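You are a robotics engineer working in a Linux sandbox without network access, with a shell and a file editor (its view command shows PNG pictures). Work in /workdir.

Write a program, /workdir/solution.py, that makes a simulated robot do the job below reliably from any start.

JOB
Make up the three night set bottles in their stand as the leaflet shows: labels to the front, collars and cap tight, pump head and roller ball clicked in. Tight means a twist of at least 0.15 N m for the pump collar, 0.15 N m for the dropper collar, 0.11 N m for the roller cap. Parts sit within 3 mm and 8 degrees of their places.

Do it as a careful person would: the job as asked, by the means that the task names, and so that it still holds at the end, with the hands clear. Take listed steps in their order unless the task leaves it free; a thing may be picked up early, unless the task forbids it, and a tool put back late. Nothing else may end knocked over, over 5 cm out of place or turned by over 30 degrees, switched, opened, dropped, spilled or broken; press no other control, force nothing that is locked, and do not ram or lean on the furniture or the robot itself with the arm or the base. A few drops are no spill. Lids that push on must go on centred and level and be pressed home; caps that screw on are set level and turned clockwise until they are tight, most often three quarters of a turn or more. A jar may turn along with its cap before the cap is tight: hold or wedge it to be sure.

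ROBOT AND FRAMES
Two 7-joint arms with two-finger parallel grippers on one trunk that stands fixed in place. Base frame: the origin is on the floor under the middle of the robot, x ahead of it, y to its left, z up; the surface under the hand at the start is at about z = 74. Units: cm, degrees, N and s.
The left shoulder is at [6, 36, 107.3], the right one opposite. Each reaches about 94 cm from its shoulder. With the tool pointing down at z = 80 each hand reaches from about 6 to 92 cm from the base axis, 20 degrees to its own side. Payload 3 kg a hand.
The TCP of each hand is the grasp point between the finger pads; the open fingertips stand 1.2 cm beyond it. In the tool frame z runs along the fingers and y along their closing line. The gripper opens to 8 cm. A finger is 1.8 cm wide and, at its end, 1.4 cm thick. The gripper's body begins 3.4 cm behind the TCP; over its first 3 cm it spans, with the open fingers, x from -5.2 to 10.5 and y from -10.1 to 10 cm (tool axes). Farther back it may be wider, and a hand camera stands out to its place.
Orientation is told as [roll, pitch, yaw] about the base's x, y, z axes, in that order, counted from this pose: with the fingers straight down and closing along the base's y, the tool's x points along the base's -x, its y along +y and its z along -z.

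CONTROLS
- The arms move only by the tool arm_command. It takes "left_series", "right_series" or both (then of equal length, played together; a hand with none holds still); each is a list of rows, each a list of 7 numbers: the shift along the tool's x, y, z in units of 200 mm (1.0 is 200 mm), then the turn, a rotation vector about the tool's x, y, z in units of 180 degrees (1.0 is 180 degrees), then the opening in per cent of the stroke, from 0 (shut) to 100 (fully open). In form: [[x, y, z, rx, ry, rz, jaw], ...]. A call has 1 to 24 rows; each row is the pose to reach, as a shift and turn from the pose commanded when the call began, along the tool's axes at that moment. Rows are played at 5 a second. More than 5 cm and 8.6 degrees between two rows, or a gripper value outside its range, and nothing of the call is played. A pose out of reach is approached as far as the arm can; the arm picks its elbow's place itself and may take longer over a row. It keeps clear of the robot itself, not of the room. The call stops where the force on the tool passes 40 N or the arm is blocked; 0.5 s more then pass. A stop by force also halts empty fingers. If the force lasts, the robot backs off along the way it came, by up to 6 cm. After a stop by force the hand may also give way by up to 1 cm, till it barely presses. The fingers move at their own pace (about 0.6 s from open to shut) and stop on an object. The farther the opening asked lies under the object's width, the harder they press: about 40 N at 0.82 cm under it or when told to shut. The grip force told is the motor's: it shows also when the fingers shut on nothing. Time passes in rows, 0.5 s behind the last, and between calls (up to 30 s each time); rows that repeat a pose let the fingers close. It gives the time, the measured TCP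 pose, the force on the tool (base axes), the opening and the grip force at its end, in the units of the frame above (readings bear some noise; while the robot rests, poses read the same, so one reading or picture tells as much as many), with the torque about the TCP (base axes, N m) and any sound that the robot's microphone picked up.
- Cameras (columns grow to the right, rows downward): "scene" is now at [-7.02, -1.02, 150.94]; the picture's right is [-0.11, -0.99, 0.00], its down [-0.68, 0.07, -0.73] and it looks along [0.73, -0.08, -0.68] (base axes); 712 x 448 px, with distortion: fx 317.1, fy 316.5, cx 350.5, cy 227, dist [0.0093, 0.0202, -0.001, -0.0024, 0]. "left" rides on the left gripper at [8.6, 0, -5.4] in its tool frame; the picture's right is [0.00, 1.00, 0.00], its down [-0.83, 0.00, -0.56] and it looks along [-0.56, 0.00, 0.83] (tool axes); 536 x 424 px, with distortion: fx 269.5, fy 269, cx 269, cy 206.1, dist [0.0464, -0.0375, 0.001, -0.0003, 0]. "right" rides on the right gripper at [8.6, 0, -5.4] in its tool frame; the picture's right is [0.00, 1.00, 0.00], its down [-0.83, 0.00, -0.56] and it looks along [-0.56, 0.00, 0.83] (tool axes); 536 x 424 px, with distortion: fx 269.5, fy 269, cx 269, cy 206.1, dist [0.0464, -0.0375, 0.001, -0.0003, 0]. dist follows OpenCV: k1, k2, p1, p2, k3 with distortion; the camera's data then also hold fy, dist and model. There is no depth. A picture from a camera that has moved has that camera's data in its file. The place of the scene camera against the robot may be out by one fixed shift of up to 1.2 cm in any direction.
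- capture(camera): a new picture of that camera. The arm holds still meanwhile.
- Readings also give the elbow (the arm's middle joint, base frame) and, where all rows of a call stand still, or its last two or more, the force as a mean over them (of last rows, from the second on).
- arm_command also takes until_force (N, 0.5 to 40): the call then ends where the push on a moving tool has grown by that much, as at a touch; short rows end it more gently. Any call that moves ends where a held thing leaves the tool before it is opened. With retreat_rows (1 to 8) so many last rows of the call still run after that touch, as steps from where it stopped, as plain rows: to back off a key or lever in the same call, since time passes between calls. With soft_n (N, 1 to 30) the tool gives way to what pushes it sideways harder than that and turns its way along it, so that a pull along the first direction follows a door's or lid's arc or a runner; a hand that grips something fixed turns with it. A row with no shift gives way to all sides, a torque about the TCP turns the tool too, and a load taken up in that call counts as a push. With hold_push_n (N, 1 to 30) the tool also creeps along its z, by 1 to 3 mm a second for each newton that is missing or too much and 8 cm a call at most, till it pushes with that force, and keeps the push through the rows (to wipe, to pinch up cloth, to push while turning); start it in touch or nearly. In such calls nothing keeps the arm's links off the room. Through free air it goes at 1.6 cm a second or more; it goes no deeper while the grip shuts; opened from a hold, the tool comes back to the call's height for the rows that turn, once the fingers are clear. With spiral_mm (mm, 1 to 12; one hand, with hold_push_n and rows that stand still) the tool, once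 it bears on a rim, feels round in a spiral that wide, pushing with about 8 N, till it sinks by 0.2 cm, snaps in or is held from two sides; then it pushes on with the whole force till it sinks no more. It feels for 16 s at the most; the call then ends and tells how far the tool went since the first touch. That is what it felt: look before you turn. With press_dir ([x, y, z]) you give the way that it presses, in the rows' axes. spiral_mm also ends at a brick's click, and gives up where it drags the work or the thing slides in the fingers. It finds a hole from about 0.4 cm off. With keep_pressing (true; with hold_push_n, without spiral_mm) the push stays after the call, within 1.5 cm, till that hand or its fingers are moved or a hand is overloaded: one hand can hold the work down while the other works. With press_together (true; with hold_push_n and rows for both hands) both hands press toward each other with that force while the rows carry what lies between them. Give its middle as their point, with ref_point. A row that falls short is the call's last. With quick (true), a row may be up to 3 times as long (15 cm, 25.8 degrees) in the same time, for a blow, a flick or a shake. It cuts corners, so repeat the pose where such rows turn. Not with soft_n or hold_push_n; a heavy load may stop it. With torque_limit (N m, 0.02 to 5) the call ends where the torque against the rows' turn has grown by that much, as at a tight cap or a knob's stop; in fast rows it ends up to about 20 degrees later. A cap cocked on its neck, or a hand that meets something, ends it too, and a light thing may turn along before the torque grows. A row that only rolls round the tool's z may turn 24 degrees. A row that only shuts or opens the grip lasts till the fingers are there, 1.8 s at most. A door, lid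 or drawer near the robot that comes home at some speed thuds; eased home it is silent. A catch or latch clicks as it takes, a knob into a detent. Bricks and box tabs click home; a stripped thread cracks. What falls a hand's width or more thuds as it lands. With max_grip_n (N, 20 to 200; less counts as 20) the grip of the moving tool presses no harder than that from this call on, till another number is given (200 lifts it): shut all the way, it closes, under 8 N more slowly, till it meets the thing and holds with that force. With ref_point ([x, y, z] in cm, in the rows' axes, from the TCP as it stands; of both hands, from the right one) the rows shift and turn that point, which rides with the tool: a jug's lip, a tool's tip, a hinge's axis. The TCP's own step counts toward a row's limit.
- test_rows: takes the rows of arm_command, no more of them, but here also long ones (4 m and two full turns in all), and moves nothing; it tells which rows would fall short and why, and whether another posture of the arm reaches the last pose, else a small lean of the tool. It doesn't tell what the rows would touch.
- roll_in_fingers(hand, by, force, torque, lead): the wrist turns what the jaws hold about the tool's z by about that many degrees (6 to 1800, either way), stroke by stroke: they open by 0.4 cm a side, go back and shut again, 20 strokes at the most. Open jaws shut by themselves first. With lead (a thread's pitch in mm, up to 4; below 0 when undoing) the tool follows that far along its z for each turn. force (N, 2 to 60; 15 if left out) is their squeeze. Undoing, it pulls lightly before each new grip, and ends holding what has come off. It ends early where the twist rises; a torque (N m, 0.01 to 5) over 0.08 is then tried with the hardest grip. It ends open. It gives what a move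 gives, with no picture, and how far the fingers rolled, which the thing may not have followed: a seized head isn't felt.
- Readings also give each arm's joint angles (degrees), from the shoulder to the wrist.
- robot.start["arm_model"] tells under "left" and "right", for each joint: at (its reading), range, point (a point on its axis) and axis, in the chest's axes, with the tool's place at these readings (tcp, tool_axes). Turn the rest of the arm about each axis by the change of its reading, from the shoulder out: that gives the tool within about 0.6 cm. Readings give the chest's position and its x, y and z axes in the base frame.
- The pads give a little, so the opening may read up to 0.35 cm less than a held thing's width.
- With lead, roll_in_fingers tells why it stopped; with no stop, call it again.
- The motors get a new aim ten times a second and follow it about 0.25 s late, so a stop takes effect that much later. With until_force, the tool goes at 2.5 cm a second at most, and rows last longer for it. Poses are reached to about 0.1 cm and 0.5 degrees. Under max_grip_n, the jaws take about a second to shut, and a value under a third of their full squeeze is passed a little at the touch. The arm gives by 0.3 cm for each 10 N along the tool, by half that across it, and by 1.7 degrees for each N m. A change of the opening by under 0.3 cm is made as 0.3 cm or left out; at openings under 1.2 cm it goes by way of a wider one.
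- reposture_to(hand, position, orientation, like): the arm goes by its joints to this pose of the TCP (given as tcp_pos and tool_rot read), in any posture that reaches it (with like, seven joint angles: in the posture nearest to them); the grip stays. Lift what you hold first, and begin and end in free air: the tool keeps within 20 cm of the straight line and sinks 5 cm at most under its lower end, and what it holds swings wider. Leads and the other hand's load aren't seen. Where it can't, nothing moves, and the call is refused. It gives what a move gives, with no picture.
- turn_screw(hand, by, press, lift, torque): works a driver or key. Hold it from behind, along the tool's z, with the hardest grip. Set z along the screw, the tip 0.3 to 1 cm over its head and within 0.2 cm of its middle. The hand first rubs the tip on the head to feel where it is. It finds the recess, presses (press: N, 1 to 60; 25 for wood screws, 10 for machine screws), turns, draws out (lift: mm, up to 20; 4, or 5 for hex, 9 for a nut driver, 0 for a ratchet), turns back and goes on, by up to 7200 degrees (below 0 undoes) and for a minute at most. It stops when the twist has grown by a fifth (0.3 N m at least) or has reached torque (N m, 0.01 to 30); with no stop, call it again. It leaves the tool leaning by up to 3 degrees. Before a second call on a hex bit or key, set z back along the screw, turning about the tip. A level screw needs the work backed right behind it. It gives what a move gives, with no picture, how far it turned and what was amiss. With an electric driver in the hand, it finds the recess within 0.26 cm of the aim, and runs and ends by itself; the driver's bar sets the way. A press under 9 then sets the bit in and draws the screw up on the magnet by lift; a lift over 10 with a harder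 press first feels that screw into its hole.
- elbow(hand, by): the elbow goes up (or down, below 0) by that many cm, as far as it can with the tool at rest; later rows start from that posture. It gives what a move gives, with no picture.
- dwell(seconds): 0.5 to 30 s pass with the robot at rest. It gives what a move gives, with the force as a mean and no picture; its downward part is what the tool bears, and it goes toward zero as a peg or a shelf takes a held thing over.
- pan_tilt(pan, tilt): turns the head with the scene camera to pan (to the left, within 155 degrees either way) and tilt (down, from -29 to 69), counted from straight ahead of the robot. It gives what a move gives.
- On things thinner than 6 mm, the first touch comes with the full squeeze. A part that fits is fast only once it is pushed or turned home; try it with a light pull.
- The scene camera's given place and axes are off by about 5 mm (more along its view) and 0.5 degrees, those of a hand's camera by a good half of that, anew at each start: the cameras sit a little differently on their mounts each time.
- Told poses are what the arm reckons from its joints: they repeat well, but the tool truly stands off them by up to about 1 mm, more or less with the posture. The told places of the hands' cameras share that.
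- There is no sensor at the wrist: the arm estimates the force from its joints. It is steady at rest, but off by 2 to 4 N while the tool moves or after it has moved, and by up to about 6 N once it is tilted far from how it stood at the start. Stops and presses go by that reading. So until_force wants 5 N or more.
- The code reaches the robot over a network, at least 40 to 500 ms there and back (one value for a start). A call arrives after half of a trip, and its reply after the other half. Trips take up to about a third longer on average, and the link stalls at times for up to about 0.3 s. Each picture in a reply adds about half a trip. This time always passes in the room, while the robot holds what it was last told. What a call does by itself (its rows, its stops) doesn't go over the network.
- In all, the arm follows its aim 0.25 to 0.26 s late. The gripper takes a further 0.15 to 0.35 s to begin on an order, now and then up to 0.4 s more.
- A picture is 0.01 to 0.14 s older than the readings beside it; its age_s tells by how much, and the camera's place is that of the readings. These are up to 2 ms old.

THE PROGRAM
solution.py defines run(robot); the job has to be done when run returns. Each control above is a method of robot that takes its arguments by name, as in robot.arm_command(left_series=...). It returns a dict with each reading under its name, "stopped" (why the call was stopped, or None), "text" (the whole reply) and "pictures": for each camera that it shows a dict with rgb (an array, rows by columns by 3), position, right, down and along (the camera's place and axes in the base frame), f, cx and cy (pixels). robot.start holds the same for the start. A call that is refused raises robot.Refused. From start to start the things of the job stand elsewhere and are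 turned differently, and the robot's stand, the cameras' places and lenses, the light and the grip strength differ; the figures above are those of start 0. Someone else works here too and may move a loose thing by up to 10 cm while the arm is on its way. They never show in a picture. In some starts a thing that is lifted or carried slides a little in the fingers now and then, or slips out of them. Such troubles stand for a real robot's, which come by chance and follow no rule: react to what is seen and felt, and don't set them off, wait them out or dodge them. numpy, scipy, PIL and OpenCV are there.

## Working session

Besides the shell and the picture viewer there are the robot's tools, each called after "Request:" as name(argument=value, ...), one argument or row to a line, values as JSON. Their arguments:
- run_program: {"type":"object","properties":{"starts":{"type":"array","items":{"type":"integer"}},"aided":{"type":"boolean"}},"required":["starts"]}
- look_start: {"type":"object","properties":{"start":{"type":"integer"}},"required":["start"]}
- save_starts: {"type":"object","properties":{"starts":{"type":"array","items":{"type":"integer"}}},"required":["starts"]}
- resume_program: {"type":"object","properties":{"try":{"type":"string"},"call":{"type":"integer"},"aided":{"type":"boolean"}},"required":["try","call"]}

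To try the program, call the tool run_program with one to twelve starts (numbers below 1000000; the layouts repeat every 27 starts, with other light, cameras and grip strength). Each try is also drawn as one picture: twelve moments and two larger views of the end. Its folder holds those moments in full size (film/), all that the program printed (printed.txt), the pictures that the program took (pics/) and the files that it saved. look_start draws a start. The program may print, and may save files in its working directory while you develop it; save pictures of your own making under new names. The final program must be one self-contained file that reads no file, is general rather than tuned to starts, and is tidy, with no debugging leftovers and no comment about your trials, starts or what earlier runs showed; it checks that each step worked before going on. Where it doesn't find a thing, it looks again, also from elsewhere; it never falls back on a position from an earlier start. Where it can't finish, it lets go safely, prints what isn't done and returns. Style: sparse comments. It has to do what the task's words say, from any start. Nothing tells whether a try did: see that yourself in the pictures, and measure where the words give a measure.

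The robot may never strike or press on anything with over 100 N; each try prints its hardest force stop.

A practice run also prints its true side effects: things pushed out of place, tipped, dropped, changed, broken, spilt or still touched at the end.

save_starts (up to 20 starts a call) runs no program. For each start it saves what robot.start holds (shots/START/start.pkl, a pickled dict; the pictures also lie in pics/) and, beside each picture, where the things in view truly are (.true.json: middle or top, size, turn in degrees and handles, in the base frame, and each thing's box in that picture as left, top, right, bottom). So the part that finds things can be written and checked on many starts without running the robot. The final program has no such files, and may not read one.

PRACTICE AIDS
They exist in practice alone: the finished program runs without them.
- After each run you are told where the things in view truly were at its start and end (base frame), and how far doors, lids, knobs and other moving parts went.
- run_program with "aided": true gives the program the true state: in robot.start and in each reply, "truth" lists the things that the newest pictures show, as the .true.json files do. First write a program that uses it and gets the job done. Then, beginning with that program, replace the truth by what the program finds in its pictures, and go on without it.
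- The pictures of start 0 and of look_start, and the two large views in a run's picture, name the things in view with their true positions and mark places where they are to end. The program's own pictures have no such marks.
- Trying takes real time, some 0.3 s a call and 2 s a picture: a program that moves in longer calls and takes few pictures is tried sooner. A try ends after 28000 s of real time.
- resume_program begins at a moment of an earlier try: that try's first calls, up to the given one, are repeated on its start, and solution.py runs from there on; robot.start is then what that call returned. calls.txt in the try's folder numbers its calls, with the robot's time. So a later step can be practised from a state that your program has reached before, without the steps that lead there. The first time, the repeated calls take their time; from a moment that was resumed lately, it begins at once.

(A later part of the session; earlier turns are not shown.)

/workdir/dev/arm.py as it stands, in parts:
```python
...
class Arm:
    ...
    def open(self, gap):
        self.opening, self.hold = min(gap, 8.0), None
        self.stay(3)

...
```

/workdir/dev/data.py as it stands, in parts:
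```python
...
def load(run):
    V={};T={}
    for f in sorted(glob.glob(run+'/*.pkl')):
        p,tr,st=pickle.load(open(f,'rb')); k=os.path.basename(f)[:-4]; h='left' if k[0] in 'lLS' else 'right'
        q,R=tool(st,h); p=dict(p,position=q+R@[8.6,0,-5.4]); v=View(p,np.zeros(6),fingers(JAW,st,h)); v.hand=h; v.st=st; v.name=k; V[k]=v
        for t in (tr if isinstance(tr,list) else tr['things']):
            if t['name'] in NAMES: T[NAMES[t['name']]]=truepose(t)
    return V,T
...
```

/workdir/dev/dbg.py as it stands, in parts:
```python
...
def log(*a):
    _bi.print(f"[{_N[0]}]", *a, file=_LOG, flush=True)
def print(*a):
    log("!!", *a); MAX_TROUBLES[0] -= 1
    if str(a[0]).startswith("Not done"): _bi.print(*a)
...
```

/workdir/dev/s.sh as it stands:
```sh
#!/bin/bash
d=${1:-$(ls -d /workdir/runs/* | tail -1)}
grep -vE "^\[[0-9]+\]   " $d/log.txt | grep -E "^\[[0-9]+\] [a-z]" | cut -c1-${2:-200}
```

```bash
cd /workdir
for r in 074 075 076 077; do d=$(ls -d runs/$r*|head -1); echo "=== $d"; sed -n '/^def experiment/,$p' $d/solution.py | cut -c1-210 | head -34; dev/s.sh $d 170 | head -${N:-22}; done
```

```text
=== runs/074_start0
def experiment(job):
    a, b = job.arms
    P = a.pos.copy(); A = a.axes
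    def S(tag): a.look(); log(tag, round(a.yaw, 1), a.twist, a.force, a.pos, *[f"{_TR[n]['centre'][2]} {_TR[n]['foot_top_z']} y{_TR[n]['yaw']} t{_TR[n]['tilt']} |" for n in ("pump collar", "pump stem", "lotion 
    Q = np.r_[P[:2], 85.85]
    a.opening = 4.4
    for k in range(3):
        a.roll(a.yaw - 60, 20)
        A = tool_axes(60)
        a.move(Q + UP * .3, A, 1); a.settle(Q, A, within=.04); S("at")
        a.grip(40); S("grip")
        a.shift(-1.1 * UP, .3); S("press")
        for j in range(8 if k == 0 else 3):
            a.roll(6 if k == 0 and j < 5 else 40, 3 if k == 0 and j < 5 else 6); S("turn")
        a.ease(); a.open(4.4); S("open")
[6] at 59.8 0.16 [ 0.1 -2.9  0.7] [67.21  0.65 85.82] 85.2 [84.3, 86.1] y-106.0 t0 | 83.0 [77.7, 88.2] y-100.0 t1 | 79.8 [74.8, 84.8] y-97.0 t0 | -97.0
[8] grip 59.8 0.22 [-0.2 -1.8  0.4] [67.24  0.68 85.87] 85.3 [84.4, 86.2] y-106.0 t0 | 83.0 [77.8, 88.2] y-100.0 t0 | 79.8 [74.8, 84.8] y-97.0 t0 | -97.0
[10] press 59.9 0.24 [-3.8  1.6 19.6] [67.3   0.61 85.85] 85.2 [84.3, 86.2] y-106.0 t0 | 83.0 [77.8, 88.2] y-100.0 t0 | 79.8 [74.8, 84.8] y-97.0 t0 | -97.0
[12] turn 54.8 0.57 [-6.7  2.6 21.4] [67.25  0.61 85.82] 85.2 [84.3, 86.2] y-109.0 t0 | 83.0 [77.8, 88.2] y-103.0 t0 | 79.8 [74.8, 84.8] y-99.0 t0 | -97.0
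[14] turn 48.9 0.91 [-8.6  1.4 21.4] [67.19  0.56 85.8 ] 85.2 [84.3, 86.2] y-109.0 t0 | 83.0 [77.8, 88.2] y-104.0 t0 | 79.8 [74.8, 84.8] y-99.0 t0 | -97.0
[16] turn 42.8 0.83 [-6.8  0.2 21.6] [67.13  0.52 85.8 ] 85.2 [84.3, 86.2] y-110.0 t0 | 83.0 [77.8, 88.2] y-104.0 t0 | 79.8 [74.8, 84.8] y-99.0 t0 | -97.0
[18] turn 36.6 0.62 [-7.8  0.1 19.4] [67.17  0.52 85.82] 85.3 [84.3, 86.2] y-110.0 t1 | 83.0 [77.8, 88.2] y-104.0 t1 | 79.8 [74.8, 84.8] y-99.0 t1 | -97.0
[20] turn 30.3 0.43 [-9.1  0.6 21. ] [67.12  0.5  85.81] 85.3 [84.3, 86.2] y-110.0 t1 | 83.0 [77.8, 88.2] y-104.0 t1 | 79.8 [74.8, 84.9] y-98.0 t1 | -97.0
[22] turn -8.9 0.81 [ 0.9 -0.5 16.4] [67.56  0.66 85.74] 85.2 [84.3, 86.2] y-111.0 t0 | 83.0 [77.8, 88.2] y-105.0 t0 | 79.8 [74.8, 84.8] y-100.0 t0 | -98.0
[24] turn -49.4 0.73 [-1.4 -2.7 12.6] [67.33  0.6  85.36] 85.2 [84.3, 86.2] y-112.0 t0 | 83.0 [77.8, 88.2] y-106.0 t0 | 79.8 [74.8, 84.8] y-100.0 t0 | -98.0
[26] turn -89.1 0.8 [-0.1  3.6 11. ] [67.33  0.77 85.25] 85.3 [84.3, 86.2] y-133.0 t0 | 83.0 [77.8, 88.2] y-127.0 t0 | 79.8 [74.8, 84.8] y-122.0 t0 | -120.0
[29] open -90.5 0.14 [-0.5 -0.1  2.9] [67.17  0.65 85.22] 85.3 [84.3, 86.3] y-132.0 t3 | 83.1 [77.8, 88.3] y-126.0 t3 | 79.9 [74.8, 85.0] y-120.0 t3 | -120.0
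[34] at 60.0 0.04 [ 0.7 -0.1  2.3] [67.23  0.65 85.83] 85.2 [84.3, 86.1] y-131.0 t0 | 83.0 [77.7, 88.2] y-124.0 t1 | 79.8 [74.8, 84.8] y-120.0 t0 | -120.0
[36] grip 60.1 0.04 [1.1 0.  3. ] [67.25  0.65 85.86] 85.3 [84.4, 86.2] y-131.0 t0 | 83.0 [77.8, 88.2] y-125.0 t0 | 79.8 [74.8, 84.8] y-120.0 t1 | -120.0
[38] press 60.1 0.07 [-4.3  2.  20.8] [67.32  0.63 85.85] 85.2 [84.3, 86.2] y-131.0 t0 | 83.0 [77.8, 88.2] y-125.0 t0 | 79.8 [74.8, 84.8] y-120.0 t1 | -120.0
[40] turn 21.4 0.91 [-4.5  3.  18.9] [67.37  0.66 85.68] 85.3 [84.3, 86.2] y-138.0 t1 | 83.0 [77.8, 88.2] y-131.0 t1 | 79.8 [74.8, 84.9] y-126.0 t2 | -125.0
[42] turn -20.0 0.07 [-2.6 -1.   3. ] [67.13  0.45 85.4 ] 85.5 [84.2, 86.8] y-133.0 t12 | 83.3 [77.9, 88.6] y-126.0 t11 | 80.2 [74.9, 85.5] y-125.0 t12 | -125.0
[44] turn -20.7 0.23 [-1.9 -0.8  1.8] [67.07  0.56 85.31] 85.8 [84.6, 87.1] y-125.0 t11 | 83.4 [78.1, 88.7] y-107.0 t11 | 80.1 [74.9, 85.4] y-125.0 t9 | -125.0
[46] open -20.7 0.09 [ 0.7 -1.6  1.9] [67.15  0.55 85.27] 85.4 [84.5, 86.3] y152.0 t1 | 83.1 [77.9, 88.4] y-108.0 t1 | 79.8 [74.8, 84.8] y-125.0 t0 | -125.0
[50] at 59.8 0.1 [ 0.4 -0.4  1.3] [67.28  0.65 85.9 ] 85.4 [84.5, 86.3] y152.0 t1 | 83.1 [77.9, 88.4] y-108.0 t1 | 79.8 [74.8, 84.8] y-125.0 t0 | -125.0
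[52] grip 59.8 0.11 [ 0.4 -0.4  1.2] [67.28  0.65 85.91] 85.5 [84.6, 86.4] y152.0 t1 | 83.2 [77.9, 88.4] y-108.0 t3 | 79.9 [74.8, 84.9] y-125.0 t2 | -125.0
[54] press 59.9 0.26 [ 2.9 -1.1 15.8] [67.52  0.51 85.75] 85.3 [84.4, 86.3] y152.0 t1 | 83.1 [77.8, 88.3] y-108.0 t1 | 79.8 [74.8, 84.8] y-125.0 t0 | -125.0
=== runs/075_start3
def experiment(job):
    a, b = job.arms
    P = a.pos.copy(); A = a.axes; bottle = job.things["lotion bottle"]
    def S(tag): a.look(); log(tag, round(a.yaw, 1), a.twist, a.force, a.pos, *[f"{_TR[n]['centre'][2]} {_TR[n]['foot_top_z']} y{_TR[n]['yaw']} t{_TR[n]['tilt']} |" for n in ("pump collar", "pump stem", "lotion 
    Q = np.r_[bottle.world((0, 0, 10))[:2], 85.3]
    S("start")
    a.open(4.6); A = tool_axes(a.yaw + 70); a.move(Q + UP * 2, A, 1); a.move(Q + UP * .3, A, 1); a.settle(Q, A, within=.04); S("at")
    a.touch_down(84.5); S("touch")
    for k in range(3):
        a.shift(-.55 * UP, .2); S("press")
    a.grip(30); S("grip")
    for j in range(6):
        a.roll(8 if j < 3 else 30, 4); S("turn")
    a.ease(); a.open(4.6); a.shift(UP); S("open")
[1] start -4.2 -0.13 [-0.3  1.8  2.1] [73.44 10.56 88.14] 85.2 [84.3, 86.1] y-99.0 t0 | 82.9 [77.7, 88.2] y-95.0 t1 | 79.8 [74.8, 84.8] y-95.0 t0 | -94.0
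[6] at 66.0 -0.12 [ 0.  -1.7  0.4] [73.47 10.56 85.32] 85.2 [84.3, 86.1] y-99.0 t0 | 82.9 [77.7, 88.2] y-95.0 t1 | 79.8 [74.8, 84.8] y-95.0 t0 | -94.0
[8] touch 66.0 0.1 [-3.2 -1.1  3.5] [73.55 10.55 84.88] 85.4 [84.4, 86.4] y-100.0 t2 | 83.1 [77.9, 88.3] y-97.0 t1 | 79.8 [74.8, 84.8] y-94.0 t0 | -94.0
[10] press 66.0 0.24 [-1.8 -1.4 12.2] [73.61 10.51 84.9 ] 85.5 [84.4, 86.7] y-97.0 t8 | 83.1 [77.9, 88.3] y-97.0 t1 | 79.8 [74.8, 84.8] y-94.0 t0 | -94.0
[12] press 66.0 0.15 [-1.1 -1.2 19.7] [73.72 10.39 84.86] 85.4 [84.3, 86.5] y-98.0 t6 | 83.1 [77.8, 88.3] y-97.0 t3 | 79.8 [74.8, 84.8] y-94.0 t0 | -94.0
[14] press 66.0 0.15 [-2.6 -2.1 25.9] [73.79 10.33 84.8 ] 85.4 [84.2, 86.6] y-111.0 t7 | 83.1 [77.8, 88.4] y-97.0 t4 | 79.8 [74.8, 84.8] y-94.0 t0 | -94.0
[16] grip 65.8 -0.07 [-2.9  0.3 27.6] [73.74 10.35 84.81] 86.0 [84.9, 87.2] y-103.0 t7 | 83.1 [77.8, 88.3] y-97.0 t3 | 79.8 [74.8, 84.8] y-94.0 t0 | -94.0
[18] turn 58.1 0.01 [-3.8 -2.9 27.4] [73.68 10.32 84.8 ] 86.0 [84.8, 87.2] y-111.0 t8 | 83.0 [77.8, 88.3] y-105.0 t3 | 79.8 [74.8, 84.8] y-94.0 t0 | -94.0
[20] turn 49.9 0.15 [-6.  -1.5 28.5] [73.68 10.32 84.82] 86.0 [84.8, 87.2] y-119.0 t7 | 83.0 [77.8, 88.3] y-113.0 t3 | 79.8 [74.8, 84.8] y-95.0 t0 | -94.0
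[22] turn 42.0 -0.09 [-6.3 -0.6 29.3] [73.65 10.32 84.83] 86.0 [84.9, 87.2] y-127.0 t8 | 83.1 [77.8, 88.3] y-121.0 t3 | 79.8 [74.8, 84.8] y-95.0 t0 | -94.0
[24] turn 11.9 0.27 [-8.   1.2 29.6] [73.58 10.36 84.78] 86.0 [84.8, 87.2] y-157.0 t7 | 83.0 [77.8, 88.3] y-150.0 t2 | 79.8 [74.8, 84.8] y-95.0 t1 | -95.0
[26] turn -17.8 -0.1 [-7.5  2.5 27.6] [73.59 10.42 84.79] 86.0 [84.9, 87.2] y175.0 t7 | 83.0 [77.8, 88.3] y-179.0 t1 | 79.8 [74.8, 84.8] y-95.0 t1 | -95.0
[28] turn -47.9 -0.07 [-5.6 -0.5 29.6] [73.63 10.44 84.81] 86.1 [84.9, 87.2] y146.0 t6 | 83.1 [77.8, 88.3] y151.0 t1 | 79.8 [74.8, 84.8] y-95.0 t0 | -95.0
[32] open -47.9 -0.14 [-2.2 -0.5 -0.5] [73.48 10.55 85.52] 85.4 [84.5, 86.3] y146.0 t1 | 83.1 [77.9, 88.3] y151.0 t1 | 79.8 [74.8, 84.8] y-95.0 t0 | -95.0
=== runs/076_start3
def experiment(job):
    a, b = job.arms
    P = a.pos.copy(); A = a.axes; bottle = job.things["lotion bottle"]
    def S(tag): a.look(); log(tag, round(a.yaw, 1), a.twist, a.force, a.pos, *[f"{_TR[n]['centre'][2]} {_TR[n]['foot_top_z']} y{_TR[n]['yaw']} t{_TR[n]['tilt']} |" for n in ("pump collar", "pump stem", "lotion 
    S("start")
    a.shift(4 * UP); a.opening = 0.5
    A = tool_axes(job.stand.yaw + 90 + 180 * 0)
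    Q = job.stand.world((3.15, -3.0, 2.8 + 1.2))
    R = tool_axes(job.stand.yaw + 90, -35)
    Q = job.stand.world((3.0, -3.0, 2.8 + 1.2))
    a.move(Q + (-4, 0, 16), R); a.move(Q + (-2, 0, 3), R, 2, until_force=8); a.move(Q + UP * .8, R, 1, until_force=8); S("over stand")
    a.touch_down(Q[2] - 1); a.shift(-.6 * UP, .2); a.stay(5); S("stand pressed")
    a.shift(2 * UP); a.move(Q + (-5, 0, 17), R); a.move(P + 4 * UP, A); S("after stand")
    a.open(6.0)
    Q = np.r_[bottle.world((0, 0, 10))[:2], 85.3]
    a.opening = 3.7; A = tool_axes(job.stand.yaw + 90 + 45); a.move(Q + UP * 3, A); a.settle(Q + UP * 2.8, A); S("over bottle")
    a.opening = 6; A = tool_axes(job.stand.yaw + 90, -30); Q = bottle.world((0, 0, 7.3))
    a.move(Q - 6 * A[:, 2], A); a.move(Q, A, 1, until_force=8); S("round bottle")
    a.grip(20); a.stay(5); S("bottle gripped")
    a.open(6); a.shift(-6 * A[:, 2]); S("end")
[1] start -4.2 -0.13 [-0.3  1.8  2.1] [73.44 10.56 88.14] 85.2 [84.3, 86.1] y-99.0 t0 | 82.9 [77.7, 88.2] y-95.0 t1 | 79.8 [74.8, 84.8] y-95.0 t0 | [72.9, 4.2, 75.4] -94.
[6] over stand -4.2 0.16 [-1.6  0.7  1.1] [69.68  1.6  78.82] 85.2 [84.3, 86.1] y-99.0 t0 | 82.9 [77.7, 88.2] y-95.0 t1 | 79.8 [74.8, 84.8] y-95.0 t0 | [72.9, 4.2, 75.4] 
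[10] stand pressed -4.1 0.03 [-5.4  2.4 13.1] [69.66  1.56 78.32] 85.4 [84.5, 86.3] y-100.0 t0 | 82.9 [77.7, 88.2] y-95.0 t1 | 79.8 [74.8, 84.8] y-95.0 t0 | [72.9, 4.2, 7
[14] after stand -4.9 0.09 [ 0.  -0.5  1.1] [73.41 10.49 92.21] 85.4 [84.5, 86.3] y-100.0 t0 | 83.1 [77.9, 88.3] y-98.0 t0 | 79.8 [74.8, 84.8] y-95.0 t0 | [72.9, 4.2, 75.
[22] over bottle 40.8 -0.13 [-0.4 -1.1  2.5] [73.45 10.52 88.11] 85.4 [84.5, 86.3] y-100.0 t0 | 83.1 [77.9, 88.3] y-98.0 t0 | 79.8 [74.8, 84.8] y-95.0 t0 | [72.9, 4.2, 75
=== runs/077_start3
def experiment(job):
    a, b = job.arms
    bottle = job.things["lotion bottle"]; A = a.axes
    P = np.r_[73.47, 10.55, 87.75]
    def T(): return " ".join(f"{_TR[n]['centre'][2]} {_TR[n]['foot_top_z']} y{_TR[n]['yaw']} t{_TR[n]['tilt']} |" for n in ("pump collar", "pump stem", "lotion bottle"))
    def S(tag): a.look(); log(tag, a.twist, T(), a.sounds); a.sounds = ""
    for k, h in enumerate([6, 7, 8, 9] * 8):
        a.opening = 2.4; a.move(P + .3 * UP, A, 2); a.settle(P, A, within=.04); a.grip(20)
        top = a.pos + h * UP; R = a.axes
        a.move(top, R, 3); a.settle(top, R, within=.03)
        a.opening = 2.4; a.stay(2); a.move(P + UP * .6, A, 3); S(f"drop {h}")
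        t = _TR["pump collar"]
        if t["centre"][2] > 85.55 or t["tilt"] > 8:
            a.shift(3 * UP); job.level_collar(a); a.opening = 2.4; job.travel(a, P + 3 * UP, A); continue
        if t["centre"][2] < 85.29:
            Q = P - 1.85 * UP; a.open(4.4); a.move(Q + UP * .3, A, 1); a.settle(Q, A, within=.04); a.grip(40); S("gripped")
            if _TR["pump collar"]["centre"][2] < 85.29:
                for j in range(4): a.roll(20, 5); S("turn")
                if _TR["pump collar"]["centre"][2] < 85.25: break
            a.open(4.4); a.move(P + UP * .5, A)
[10] drop 6 0.05 85.4 [84.5, 86.3] y-105.0 t1 | 83.1 [77.9, 88.3] y-100.0 t1 | 79.8 [74.8, 84.8] y-94.0 t0 | 
[18] drop 7 0.11 85.4 [84.4, 86.4] y-105.0 t2 | 83.1 [77.9, 88.4] y-102.0 t2 | 79.8 [74.8, 84.8] y-94.0 t0 | 
[27] drop 8 0.01 85.2 [84.3, 86.1] y-105.0 t0 | 82.9 [77.7, 88.1] y-103.0 t1 | 79.8 [74.8, 84.8] y-94.0 t0 | 
[33] gripped 0.03 85.2 [84.3, 86.2] y-105.0 t0 | 83.0 [77.7, 88.2] y-103.0 t1 | 79.8 [74.8, 84.8] y-94.0 t0 | 
[35] turn -0.02 85.3 [84.4, 86.2] y-125.0 t0 | 83.1 [77.9, 88.3] y-102.0 t0 | 79.8 [74.8, 84.8] y-95.0 t0 | 
[37] turn -0.02 85.3 [84.4, 86.2] y-145.0 t0 | 83.1 [77.9, 88.3] y-103.0 t0 | 79.8 [74.8, 84.8] y-95.0 t0 | 
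[39] turn -0.08 85.3 [84.4, 86.3] y-165.0 t0 | 83.1 [77.9, 88.3] y-106.0 t0 | 79.8 [74.8, 84.8] y-95.0 t0 | 
[41] turn -0.19 85.3 [84.4, 86.2] y175.0 t0 | 83.1 [77.9, 88.3] y-110.0 t0 | 79.8 [74.8, 84.8] y-96.0 t0 | 
[51] drop 9 -0.01 85.4 [84.4, 86.3] y179.0 t1 | 83.1 [77.9, 88.4] y-105.0 t1 | 79.8 [74.8, 84.8] y-95.0 t0 | thud
[60] drop 6 0.12 85.4 [84.4, 86.4] y-175.0 t2 | 83.1 [77.9, 88.4] y-103.0 t2 | 79.8 [74.8, 84.8] y-95.0 t0 | 
[68] drop 7 -0.09 85.4 [84.5, 86.3] y-177.0 t1 | 83.1 [77.9, 88.3] y-106.0 t1 | 79.8 [74.8, 84.8] y-95.0 t0 | 
[77] drop 8 0.07 85.4 [84.5, 86.3] y-176.0 t1 | 83.1 [77.9, 88.3] y-105.0 t1 | 79.8 [74.8, 84.8] y-95.0 t0 | 
[86] drop 9 0.03 85.2 [84.3, 86.1] y-175.0 t0 | 82.9 [77.7, 88.2] y-99.0 t1 | 79.8 [74.8, 84.8] y-95.0 t0 | thud
[91] gripped -0.16 85.3 [84.4, 86.2] y-175.0 t0 | 83.1 [77.9, 88.3] y-99.0 t0 | 79.8 [74.8, 84.8] y-95.0 t0 | 
[103] drop 6 0.03 85.4 [84.4, 86.4] y-175.0 t2 | 83.1 [77.9, 88.4] y-100.0 t2 | 79.8 [74.8, 84.8] y-95.0 t0 | 
[116] drop 7 0.07 85.4 [84.5, 86.3] y-174.0 t1 | 83.1 [77.9, 88.3] y-98.0 t1 | 79.8 [74.8, 84.8] y-94.0 t0 | 
[124] drop 8 0.0 85.4 [84.3, 86.5] y-179.0 t5 | 83.1 [77.8, 88.4] y-98.0 t4 | 79.8 [74.8, 84.8] y-94.0 t0 | 
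[132] drop 9 0.02 85.4 [84.5, 86.3] y178.0 t1 | 83.1 [77.9, 88.4] y-94.0 t1 | 79.8 [74.8, 84.8] y-94.0 t0 | 
[142] drop 6 0.02 85.4 [84.4, 86.4] y180.0 t2 | 83.1 [77.9, 88.4] y-94.0 t2 | 79.8 [74.8, 84.8] y-94.0 t0 | 
[154] drop 7 -0.13 85.4 [84.4, 86.4] y176.0 t2 | 83.1 [77.9, 88.4] y-97.0 t2 | 79.8 [74.8, 84.8] y-94.0 t0 | 
[165] drop 8 0.15 85.2 [84.3, 86.1] y175.0 t0 | 82.9 [77.7, 88.2] y-107.0 t1 | 79.8 [74.8, 84.8] y-94.0 t0 | 
[170] gripped 0.08 85.2 [84.3, 86.1] y175.0 t0 | 82.9 [77.7, 88.2] y-107.0 t1 | 79.8 [74.8, 84.8] y-94.0 t0 | 
```

```bash
cd /workdir/dev; cat x9.py | cut -c1-230; python3 - <<'E'
import pickle, numpy as np
r=pickle.load(open('r069.pkl','rb')); print(type(r), len(r)); print(r[:3] if isinstance(r,list) else list(r)[:10])
E
grep -a "drop\|trial" ../runs/069_start0/log.txt | grep -v "^\[[0-9]*\]   " | head -5 | cut -c1-250
```

```text
def start_thread(self, a):
    LIMIT[0] = 1900
    rng = np.random.default_rng(int(a.pos[0] * 1000))
    self.inspect(a, "pump collar")
    bottle = self.things["lotion bottle"]
    log("INSPECTED", *bottle.world((0, 0, 10)), self.stand.yaw)
    A = tool_axes(self.stand.yaw + 90); X, Y = self.stand.axes[:, 0], self.stand.axes[:, 1]
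    a.opening = 2.4
    P = bottle.world((0, 0, 12.95)); P[2] = a.level + 13.75
    self.travel(a, P + 3 * UP, A); a.move(P + .5 * UP, A, 1.5, until_force=10); a.settle(P, A, within=.05)
    def T(): return " ".join(f"{_TR[n]['centre'][2]} {_TR[n]['foot_top_z'][0]} {_TR[n]['foot_top_z'][1]} {_TR[n]['yaw']} {_TR[n]['tilt']}" for n in ("pump collar", "pump stem", "lotion bottle"))
    for k in range(200):
        v = a.look(); n0 = _N[0]
        b = bottle.moved(); sb = fit(b, [v], (.1, .03, .03), 0, 1, self.assembly[:1] + self.assembly[-2:], frame=self.stand.axes)
        c = self.things["pump collar"].moved(); sc = fit(c, [v], (.1, .05, .1), 2, 0, self.assembly[:-1], frame=self.stand.axes)
        bottle.pos += X * ((b.pos - bottle.pos) @ X)
        P[:2] = bottle.world((0, 0, 10))[:2]
        log("REST", k, n0, T(), "|", f"{sb:.2f} {sc:.2f}", (c.pos - b.world((0, 0, 8.75))) @ self.stand.axes, f"{c.tilt:.1f}")
        t = _TR["pump collar"]; caught = t["centre"][2] < 85.29
        if _TR["lotion bottle"]["tilt"] > 5: break
        if t["centre"][2] > 85.55 or t["tilt"] > 8:
            log("COCKED", k); a.shift(3 * UP); self.level_collar(a); a.opening = 2.4
            self.travel(a, P + 3 * UP, A); a.move(P + .5 * UP, A, 1.5, until_force=10); a.settle(P, A, within=.05); continue
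        touch = rng.random() < .25 and not caught
        dx = rng.uniform(-.09, .09); dy = rng.uniform(-.12, .12) * (rng.random() < .5); tilt = rng.uniform(-3, 3) * (rng.random() < .5); h = rng.uniform(2, 5)
        if touch: a.opening = 1.9; a.touch_down(87.3); a.shift(.3 * UP)
        a.settle(P, A, within=.04); a.grip(20); at, gap, R0 = a.pos, a.gap, a.axes
        a.shift(1.2 * UP, .6); a.look(); log("LIFT", k, _N[0], int(caught), T())
        if _TR["lotion bottle"]["centre"][2] > 79.95:
            a.shift(-1.15 * UP, .3); a.open(4.8); a.look(); log("HELD", k, T())
            Q = P - 1.75 * UP; a.move(Q + UP * .3, A, 1); a.settle(Q, A, within=.05); a.grip(20); a.shift(.5 * UP, .25)
            for j in range(20):
                a.play([(UP * .0, UP * 4)] * 2); a.look(); log("UNDO", a.yaw, a.twist, T())
                if _TR["lotion bottle"]["centre"][2] < 79.9: break
            a.shift(-.3 * UP, .15); a.open(4.8); a.move(P + UP * .5, A); a.opening = 2.4; a.settle(P, A, within=.05); continue
        R = turn(X * tilt); foot = at - 3.2 * UP
        top = foot + R @ (3.2 * UP) + X * ((P - at) @ X + dx) + Y * dy + h * UP
        a.move(top, R @ R0, 2); a.settle(top, R @ R0, within=.04)
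        f1 = a.pos + a.axes @ (R0.T @ (-3.2 * UP))
        log("DROP", k, int(touch), f"{h:.2f} {gap}", *np.round([(at - P) @ X, (at - P) @ Y, (f1 - P) @ X, (f1 - foot) @ Y, rotvec(a.axes @ R0.T) @ X, rotvec(a.axes @ A.T) @ Y, rotvec(a.axes @ A.T) @ X], 3))
        a.opening = 1.9; a.stay(1); a.opening = 2.4
        a.move(P + UP * .3, A, 2)
    raise Abort()
Job.start_thread = start_thread
<class 'dict'> 27
['s', 'k', 'touch', 'h', 'gap', 'gx', 'gy', 'dx', 'dy', 'tilt']
     dropper collar 0.76 [ 69.94 -28.88  74.4 ] e[-0.06  0.02  0.  ] tilt 0.0/0
  dropper collar [70.0, -28.9, 75.3] y-91.0 t0 
```

```bash
cd /workdir; ls -d runs/032* runs/047* runs/078* runs/079*; for r in 032 079; do d=$(ls -d runs/$r*|head -1); echo "=== $d"; (cat $d/log.txt 2>/dev/null || cat $d/printed.txt) | grep -av "^\[[0-9]*\]   " | head -30 | cut -c1-220; done
```

```text
runs/032_start3
runs/047_start3
runs/078_start3
runs/079_start3
=== runs/032_start3
[5] TRUE pump collar [73.4, 10.6, 85.2] [84.3, 86.1] -145.0 0 {}
[5] TRUE pump stem [73.6, 10.6, 82.9] [77.7, 88.1] -48.0 1 {}
[5] TRUE lotion bottle [73.4, 10.6, 79.8] [74.8, 84.8] -95.0 0 {}
[6] TURNED 6.699650932909066 None [0.13, -0.02, 0.11]
[7] TRUE pump collar [73.5, 10.6, 85.2] [84.3, 86.1] -151.0 1 {}
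[7] TRUE pump stem [73.6, 10.6, 82.9] [77.7, 88.1] -50.0 1 {}
[7] TRUE lotion bottle [73.4, 10.6, 79.8] [74.8, 84.8] -95.0 1 {}
[8] TURNED 95.59912731366407 None [-0.02, -0.06, 0.04]
[9] TRUE pump collar [73.4, 10.6, 85.1] [84.2, 86.0] 113.0 0 {}
[9] TRUE pump stem [73.6, 10.5, 82.8] [77.6, 88.0] -69.0 2 {}
[9] TRUE lotion bottle [73.4, 10.6, 79.8] [74.8, 84.8] -96.0 0 {}
[10] TURNED 96.09947640308566 None [0.4, -0.02, -0.01]
[11] TRUE pump collar [73.4, 10.6, 85.0] [84.1, 85.9] 17.0 0 {}
[11] TRUE pump stem [73.5, 10.6, 82.7] [77.5, 88.0] -78.0 2 {}
[11] TRUE lotion bottle [73.4, 10.6, 79.8] [74.8, 84.8] -96.0 0 {}
[18] TURNED 95.69633469400051 None [-0.14, 0.04, -0.03]
[19] TRUE pump collar [73.5, 10.6, 84.9] [84.0, 85.8] -79.0 0 {}
[19] TRUE pump stem [73.6, 10.6, 82.7] [77.4, 87.9] -98.0 2 {}
[19] TRUE lotion bottle [73.5, 10.6, 79.8] [74.8, 84.8] -97.0 0 {}
[20] TURNED 96.29982553078945 None [0.16, 0.21, 0.01]
[21] TRUE pump collar [73.4, 10.6, 84.9] [84.0, 85.8] -174.0 0 {}
[21] TRUE pump stem [73.6, 10.5, 82.6] [77.3, 87.8] -111.0 2 {}
[21] TRUE lotion bottle [73.4, 10.6, 79.8] [74.8, 84.8] -96.0 0 {}
[26] TURNED 95.99947640149024 None [0.35, -0.14, 0.05]
[27] TRUE pump collar [73.4, 10.7, 84.8] [83.9, 85.7] 89.0 0 {}
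[27] TRUE pump stem [73.6, 10.6, 82.5] [77.3, 87.7] -129.0 2 {}
[27] TRUE lotion bottle [73.4, 10.6, 79.8] [74.8, 84.8] -96.0 1 {}
[28] TURNED 95.6987782752835 None [-0.08, -0.01, 0.27]
[29] TRUE pump collar [73.5, 10.6, 84.7] [83.8, 85.6] -6.0 0 {}
[29] TRUE pump stem [73.6, 10.6, 82.4] [77.2, 87.7] -144.0 1 {}
=== runs/079_start3
[0] Traceback (most recent call last):
  File "solution.py", line 1505, in run
    try: _run(robot)
         ~~~~^^^^^^^
  File "solution.py", line 1520, in _run
    m, e, a.level = _ARMS[a.side]; a.mount, a.eye_in_tool = np.array(m), np.array(e)
                    ~~~~~^^^^^^^^
KeyError: 'right'

[0] END 
  stand [72.9, 4.2, 75.4] y-95.0 t0 
  lotion bottle [73.4, 10.6, 79.8] y-95.0 t0 
  serum bottle [73.0, 4.2, 78.8] y-94.0 t0 
  eye gel bottle [72.4, -1.8, 78.4] y-95.0 t0 
  pump stem [73.5, 10.6, 83.1] y-158.0 t3 
  pipette [79.5, -31.5, 79.2] y-84.0 t0 
  pump collar [73.4, 10.4, 86.5] y146.0 t20 
  pump head [69.2, 27.8, 75.3] y-20.0 t0 
  dropper collar [70.6, -18.9, 75.3] y-84.0 t0 
  roller ball [72.6, -32.3, 75.7] y-84.0 t0 
  roller cap [75.2, -24.5, 76.0] y-84.0 t0 
  left tray [73.0, 31.5, 78.2] y-90.0 t0 
  night set leaflet [105.0, 15.0, 87.3] y-88.0 t0 
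  right tray [75.0, -22.5, 77.3] y-84.0 t0
```

```bash
cd /workdir; for r in 033 034 035 036 037 038; do d=$(ls -d runs/$r*|head -1); echo "=== $d $(grep -ac TRUE $d/log.txt)"; done; grep -al "82\.[2-7]\] " runs/03[3-8]*/log.txt; d=$(grep -al "82\.[2-7]\] " runs/03[3-8]*/log.txt | head -1); grep -av "^\[[0-9]*\]   " $d | grep -av "lotion bottle" | cut -c1-110 | sed 's/TRUE pump//' | paste -sd' ' | sed 's/\[[0-9]*\]  \?collar/\ncollar/g' | cut -c1-230 | head -60
```

```text
=== runs/033_start3 18
=== runs/034_start3 4
=== runs/035_start3 7
=== runs/036_start3 2
=== runs/037_start3 9
=== runs/038_start3 21
runs/038_start3/log.txt
[1]  col [73.5, 10.6, 84.9] [84.0, 85.8] y-79.0 t0 | pump ste [73.6, 10.6, 82.7] [77.4, 87.9] y-98.0  [7]  col [73.5, 10.6, 85.1] [84.2, 86.0] y114.0 t0 | pump ste [73.6, 10.6, 82.8] [77.5, 88.0] y-90.0  [13]  col [73.5, 10.5, 85.
```

```bash
cd /workdir/dev; python3 - <<'E'
import pickle, numpy as np
r=pickle.load(open('r069.pkl','rb')); print({k:np.shape(v) for k,v in r.items()})
E
grep -n "def make_stem" -A22 shapes.py | cut -c1-170; grep -n "stem" shapes.py | cut -c1-170; ls /workdir/shots/3; python3 -c "
import json;t=json.load(open('/workdir/shots/3/pics/'+sorted(__import__('os').listdir('/workdir/shots/3/pics'))[0].split('.')[0]+'.true.json'))
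for x in (t if isinstance(t,list) else t['things']):
    if 'stem' in x['name'] or 'lotion' in x['name'] or 'collar' in x['name']: print(x)"
```

```text
{'s': (801,), 'k': (801,), 'touch': (801,), 'h': (801,), 'gap': (801,), 'gx': (801,), 'gy': (801,), 'dx': (801,), 'dy': (801,), 'tilt': (801,), 'ty': (801,), 'tx': (801,), 'c': (801,), 'H': (801,), 'pc': (801,), 'cyaw': (801,), 'syaw': (801,), 'ctl': (801,), 'stl': (801,), 'dcy': (801,), 'dsy': (801,), 'lcy': (801,), 'n': (801,), 'zs': (801,), 'fs': (801,), 'ct': (801,), 'st': (801,)}
11:HOLDERS = {"pump stem": (8.4, 0.95), "pipette": (6.6, 0.8), "roller ball": (1.4, 0.95)}
20:         "pump stem": Part("lotion bottle", 10.0, 7.8, 0.9, 1.5, 1.2, 30),
21:         "pump collar": Part("pump stem", -1.25, 1.2, 0.0, 1.4, 3.2, 30),
22:         "pump head": Part("pump stem", 1.5, 1.1, 0.45, 1.4, 1.8, 40),
86:    s = shapes["pump stem"] = Shape()
pics
start.pkl
{'name': 'lotion bottle', 'centre': [76.0, 34.5, 79.4], 'size': [3.8, 3.8, 10.0], 'yaw': -76.0, 'tilt': 0, 'foot_top_z': [74.4, 84.4], 'box': [279, 258, 311, 326]}
{'name': 'pump stem', 'centre': [76.5, 41.0, 79.8], 'size': [2.3, 2.3, 10.4], 'yaw': -90.0, 'tilt': 0, 'foot_top_z': [74.6, 85.0], 'box': [333, 306, 349, 329]}
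{'name': 'pump collar', 'centre': [69.0, 37.0, 75.3], 'size': [3.2, 3.2, 1.8], 'yaw': -90.0, 'tilt': 0, 'foot_top_z': [74.4, 76.2], 'box': [299, 227, 322, 250]}
{'name': 'dropper collar', 'centre': [70.6, -18.9, 75.3], 'size': [2.6, 2.6, 1.8], 'yaw': -84.0, 'tilt': 0, 'foot_top_z': [74.4, 76.2]}
```

```bash
cd /workdir; grep -av "^\[[0-9]*\]   " runs/038_start3/log.txt | cut -c1-200 | head -26; sed -n '/^def run/,$p' runs/038_start3/solution.py | tail -32 | cut -c1-200; sed -n 84,96p dev/shapes.py; cd dev; python3 - <<'E'
import pickle, numpy as np
r=pickle.load(open('r069.pkl','rb'))
y=(r['syaw']+11.25)%22.5-11.25
for lo in np.arange(-11.25,11,2.5):
    m=(y>=lo)&(y<lo+2.5); print(lo, m.sum(), r['c'][m].sum(), r['H'][m].sum())
E
```

```text
[1] TRUE pump col [73.5, 10.6, 84.9] [84.0, 85.8] y-79.0 t0 | pump ste [73.6, 10.6, 82.7] [77.4, 87.9] y-98.0 t2 | lotion b [73.5, 10.6, 79.8] [74.8, 84.8] y-97.0 t0 |
[7] TRUE pump col [73.5, 10.6, 85.1] [84.2, 86.0] y114.0 t0 | pump ste [73.6, 10.6, 82.8] [77.5, 88.0] y-90.0 t1 | lotion b [73.4, 10.6, 79.8] [74.8, 84.8] y-93.0 t0 |
[13] TRUE pump col [73.5, 10.5, 85.3] [84.4, 86.2] y-54.0 t0 | pump ste [73.6, 10.5, 82.9] [77.6, 88.1] y-89.0 t1 | lotion b [73.5, 10.6, 79.8] [74.8, 84.8] y-93.0 t0 |
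[24] TRUE pump col [73.4, 10.5, 85.4] [84.5, 86.3] y138.0 t0 | pump ste [73.6, 10.5, 83.0] [77.8, 88.2] y-84.0 t1 | lotion b [73.4, 10.6, 79.8] [74.8, 84.8] y-94.0 t0 |
[26] TRUE pump col [73.4, 10.6, 86.4] [85.5, 87.3] y137.0 t0 | pump ste [73.5, 10.6, 83.1] [77.9, 88.4] y-81.0 t2 | lotion b [73.4, 10.6, 79.8] [74.8, 84.8] y-94.0 t0 |
[28] TRUE pump col [73.4, 10.6, 90.4] [89.5, 91.3] y137.0 t0 | pump ste [73.5, 10.6, 83.1] [77.9, 88.4] y-81.0 t2 | lotion b [73.4, 10.6, 79.8] [74.8, 84.8] y-94.0 t0 |
[34] TRUE pump col [68.9, 37.0, 75.3] [74.4, 76.2] y61.0 t0 | pump ste [73.5, 10.6, 83.1] [77.9, 88.4] y-81.0 t2 | lotion b [73.4, 10.6, 79.8] [74.8, 84.8] y-94.0 t0 |
[38] TRUE pump col [68.9, 37.0, 75.3] [74.4, 76.2] y61.0 t0 | pump ste [73.5, 10.5, 83.1] [77.9, 88.4] y-80.0 t2 | lotion b [73.4, 10.6, 79.8] [74.8, 84.8] y-94.0 t0 |
[40] TRUE pump col [68.9, 37.0, 75.3] [74.4, 76.2] y61.0 t0 | pump ste [73.6, 10.5, 83.1] [77.9, 88.4] y-80.0 t2 | lotion b [73.4, 10.6, 79.8] [74.8, 84.8] y-94.0 t0 |
[42] TRUE pump col [68.9, 37.0, 75.3] [74.4, 76.2] y61.0 t0 | pump ste [73.6, 10.5, 83.1] [77.9, 88.3] y-80.0 t1 | lotion b [73.5, 10.5, 79.8] [74.8, 84.8] y-94.0 t0 |
[44] TRUE pump col [68.9, 37.0, 75.3] [74.4, 76.2] y61.0 t0 | pump ste [73.6, 10.5, 83.1] [77.9, 88.3] y-80.0 t1 | lotion b [73.5, 10.5, 79.8] [74.8, 84.8] y-94.0 t0 |
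[46] TRUE pump col [68.9, 37.0, 75.3] [74.4, 76.2] y61.0 t0 | pump ste [73.6, 10.5, 83.1] [77.9, 88.3] y-80.0 t2 | lotion b [73.5, 10.5, 79.8] [74.8, 84.8] y-94.0 t0 |
[48] TRUE pump col [68.9, 37.0, 75.3] [74.4, 76.2] y61.0 t0 | pump ste [73.6, 10.5, 83.1] [77.9, 88.3] y-80.0 t2 | lotion b [73.5, 10.5, 79.8] [74.8, 84.8] y-95.0 t0 |
[50] TRUE pump col [68.9, 37.0, 75.3] [74.4, 76.2] y61.0 t0 | pump ste [73.6, 10.5, 83.1] [77.9, 88.3] y-80.0 t2 | lotion b [73.5, 10.5, 79.8] [74.8, 84.8] y-95.0 t0 |
[52] TRUE pump col [68.9, 37.0, 75.3] [74.4, 76.2] y61.0 t0 | pump ste [73.6, 10.5, 83.1] [77.9, 88.3] y-80.0 t2 | lotion b [73.5, 10.5, 79.8] [74.8, 84.8] y-95.0 t0 |
[54] TRUE pump col [68.9, 37.0, 75.3] [74.4, 76.2] y61.0 t0 | pump ste [73.5, 10.5, 83.1] [77.9, 88.4] y-80.0 t2 | lotion b [73.4, 10.5, 79.8] [74.8, 84.8] y-95.0 t0 |
[56] TRUE pump col [68.9, 37.0, 75.3] [74.4, 76.2] y61.0 t0 | pump ste [73.6, 10.5, 83.4] [78.1, 88.6] y-80.0 t2 | lotion b [73.4, 10.5, 79.8] [74.8, 84.8] y-95.0 t0 |
[58] TRUE pump col [68.9, 37.0, 75.3] [74.4, 76.2] y61.0 t0 | pump ste [73.6, 10.5, 83.7] [78.4, 88.9] y-80.0 t2 | lotion b [73.4, 10.5, 79.8] [74.8, 84.8] y-95.0 t0 |
[60] TRUE pump col [68.9, 37.0, 75.3] [74.4, 76.2] y61.0 t0 | pump ste [73.7, 10.5, 84.0] [78.8, 89.3] y-80.0 t2 | lotion b [73.5, 10.5, 79.8] [74.8, 84.9] y-95.0 t1 |
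[62] TRUE pump col [68.9, 37.0, 75.3] [74.4, 76.2] y61.0 t0 | pump ste [73.7, 10.5, 84.3] [79.0, 89.5] y-80.0 t2 | lotion b [73.5, 10.5, 79.8] [74.8, 84.9] y-95.0 t1 |
[64] TRUE pump col [68.9, 37.0, 75.3] [74.4, 76.2] y61.0 t0 | pump ste [73.7, 10.5, 84.6] [79.4, 89.9] y-80.0 t2 | lotion b [73.5, 10.5, 79.8] [74.8, 84.9] y-95.0 t1 |
            if "stopped:" in r["text"]: break


    a = L
    C = np.array([73.42, 10.57, 86.2]); D = np.array([-.17, .05, -1]); Y = 75
    a.opening = 0
    def TT():
        a.look(); log("TRUE", *[f"{n[:8]} {_TR[n]['centre']} {_TR[n]['foot_top_z']} y{_TR[n]['yaw']} t{_TR[n]['tilt']} |" for n in ("pump collar", "pump stem", "lotion bottle")])
    def regrip():
        a.open(4.4); a.move(C + UP * .3, tool_axes(Y), 1); a.settle(C, tool_axes(Y), within=.06); a.grip(60)
    def check(tag):
        a.move([*C[:2], a.pos[2] + .6], tool_axes(a.yaw), .3); a.look()
        up = _TR["lotion bottle"]["foot_top_z"][0] > 74.95
        log("RESULT", tag, "ENGAGED" if up else "free", _TR["pump stem"]["foot_top_z"], _TR["pump collar"]["foot_top_z"])
        a.shift([0, 0, -.6], .3)
        return up
    TT()
    for i in range(3):
        a.open(4.4); a.move(a.pos, tool_axes(-115)); a.settle(np.r_[73.43, 10.6, a.pos[2]], tool_axes(-115), within=.06); a.grip(60)
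        a.play([(UP * .3 * (k + 1) * 8 / 360, UP * 8 * (k + 1)) for k in range(24)], torque_limit=1); TT()
    a.shift([0, 0, 1], .2); TT()
    a.shift([0, 0, 4], 1); TT()
    if _TR["lotion bottle"]["foot_top_z"][0] < 75:
        a.move([69, 37, 92], tool_axes()); a.move([69, 37, 76.4]); a.open(4.5); a.move([69, 37, 92])
        A = tool_axes(-4.3); a.opening = 3; a.move([73.47, 10.56, 92], A); TT()
        g = np.array([73.47, 10.56, _TR["pump stem"]["foot_top_z"][0] + 7.8 + 1.5])
        a.move(g + UP * .3, A, 1.5); a.settle(g, A, within=.06); a.grip(40); TT()
        for i in range(7):
            a.shift(D * .3, .1); TT()
        a.shift(-D * 2.1, .3); TT()
        for i in range(5):
            a.shift(-D * .3, .1); TT()
        if hole:
            s.ring(hole, height)
    s = shapes["pump stem"] = Shape()
    s.rod(1.14, 0, 0.2)
    s.rod(0.6, 0.2, 1.4, rims=(False, True))
    s.rod(0.28, 1.4, 2.6, rims=(False, True))
    s.rod(0.55, -3.0, 0, rims=(False, False))
    s.rod(0.17, -7.8, -3.5, rims=(False, False))
    s.spot("white", np.vstack([circle(0.85, 0.2), np.outer((0.6, 1.0, 1.4, 1.9, 2.3), UP)]))
    s.spot("white", circle(2.4, 0.8), -0.7)
    s = shapes["pipette"] = Shape()
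    s.rod(0.83, 0, 0.12, rims=(True, False))
    s.rod(0.59, 0.12, 2.6, rims=(False, False))
-11.25 42 5.0 0.0
-8.75 82 14.0 0.0
-6.25 243 47.0 0.0
-3.75 154 33.0 3.0
-1.25 175 19.0 7.0
1.25 62 3.0 0.0
3.75 19 0.0 0.0
6.25 9 0.0 0.0
8.75 15 2.0 0.0
```

```bash
cd /workdir/dev; cat > a3.py <<'E'
import glob, pickle, numpy as np, re
rows=[]
for run in sorted(glob.glob('/workdir/runs/080_start*')):
    L=open(run+'/log.txt').read()
    def tr(n):
        r=pickle.load(open(f'{run}/v{n:04d}.pkl','rb'))[1]; t=r['truth']; t=t if isinstance(t,list) else t['things']
        return {x['name']:x for x in t}, r
    caps=sorted(int(f[-8:-4]) for f in glob.glob(run+'/v*.pkl'))
    for m in re.finditer(r'\[(\d+)\] -- let_slip_in',L):
        n=int(m[1]); i=caps.index(n)
        try:
            (a,_),(b,rb),(c,_)=tr(caps[i-2]),tr(caps[i-1]),tr(n)
            by=a['lotion bottle']['yaw']
            rows.append([int(run.split('start')[1])]+[x['pump stem']['yaw']-by for x in (a,b,c)]+[rb['left_tool_rot'][2]-by, c['pump collar']['centre'][2], rb['left_finger_gap'],b['pump collar']['tilt'],b['pump stem']['tilt'],b['pump collar']['centre'][2]-b['pump stem']['centre'][2]])
        except KeyError: pass
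R=np.array(rows); w=lambda x:(x+11.25)%22.5-11.25
np.set_printoptions(suppress=True,linewidth=200,precision=2)
for j,nm in ((1,'rest'),(2,'grip'),(3,'after')): print(nm,np.histogram(w(R[:,j]),np.arange(-11.25,11.3,2.5))[0])
print('tool',np.percentile(R[:,4],[5,50,95]))
print('d grip',np.percentile(R[:,2]-R[:,1],[5,25,50,75,95]),'d drop',np.percentile(R[:,3]-R[:,2],[5,25,50,75,95]))
c=R[:,5]<85.3
print('c: grip yaw',np.sort(w(R[c,2])),'d',np.sort((R[:,3]-R[:,2])[c]))
print(np.c_[w(R[:,1]),R[:,2]-R[:,1],R[:,6]][:24].T)
for j in (7,8): print({t:(int((R[:,j]==t).sum()),int(c[R[:,j]==t].sum())) for t in np.unique(R[:,j])})
E
python3 a3.py; grep -a "stopped\|turn_screw\|TRUE" ../runs/053*/log.txt | cut -c1-420 | head -8
```

```text
rest [  6  23  66  49 118  48   4   4   4]
grip [  6  22  73  43 119  45   5   5   4]
after [ 6 28 53 69 87 50 14  7  8]
tool [89.6 90.3 90.7]
d grip [-1.  0.  0.  0.  1.] d drop [-8.  -2.   0.   3.  18.9]
c: grip yaw [-10.   -9.5  -8.5  -8.5  -5.5  -5.5  -5.5  -5.5  -5.   -5.   -5.   -4.5  -4.5  -4.5  -4.5  -4.5  -4.5  -4.   -3.   -2.   -1.5  -1.   -1.    0.    0.    0.5   1.    4.    4.    6.5] d [-5. -4. -3. -2. -2. -2. -1. -1. -1. -1. -1.  0.  0.  0.  0.  0.  0.  0.  1.  1.  1.  1.  1.  2.  2.  2.  3.  3.  3.  4.]
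[[  9.5   -8.     1.5    0.     0.     0.   -11.     1.     1.     1.5   -2.5   -0.5   -2.5    1.5   -0.5    1.5   -0.5    0.5    0.5    2.     0.    -2.    -4.    -6.  ]
 [  0.     1.     0.     0.    -1.    -1.     1.     0.    -1.    -1.    -1.     0.     0.     0.     0.     0.     0.     0.    -1.    -1.     0.     0.     0.    -1.  ]
 [  1.08   1.12   1.12   1.08   1.08   1.08   1.08   1.12   1.08   1.12   1.08   1.08   1.12   1.08   1.08   1.08   1.12   1.12   1.08   1.12   1.12   1.08   1.12   1.08]]
{np.float64(0.0): (50, 1), np.float64(1.0): (168, 19), np.float64(2.0): (101, 10), np.float64(3.0): (2, 0), np.float64(5.0): (1, 0)}
{np.float64(0.0): (50, 1), np.float64(1.0): (168, 19), np.float64(2.0): (102, 10), np.float64(3.0): (2, 0)}
[5]   354s l arm_6 {'until_force': 5} p[73.43 10.69 87.65] r[0.1, -0.1, 59.9] F[-1.3, -1.9, 1.0] Tz-0.06 g1.62/0.1 stopped in row 5 (left hand): the force on the tool changed by as much as was asked; the commanded pose now lies on the row's line, as far along as the tool got
[7] TRUE pump col [73.4, 10.7, 85.4] [84.4, 86.4] y-111.0 t2 | pump ste [73.3, 10.8, 83.1] [77.9, 88.4] y-71.0 t2 | lotion b [73.3, 10.7, 79.8] [74.8, 84.8] y-5.0 t0 |
[8]   419s l turn0 {'hand': 'left', 'by': 360, 'press': 60, 'lift': 0, 'torque': 0.5} p[73.28 10.79 87.62] r[0.5, -0.2, -14.4] F[-0.5, -0.7, 2.3] Tz0.05 g1.08/32.4 turned: 0.0 stopped: the bit has found no recess
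stopped: the bit has found no recess
[9] TRUE pump col [73.3, 10.7, 85.4] [84.4, 86.3] y170.0 t2 | pump ste [73.3, 10.8, 83.1] [77.9, 88.4] y-141.0 t2 | lotion b [73.3, 10.7, 79.8] [74.8, 84.8] y-5.0 t0 |
```

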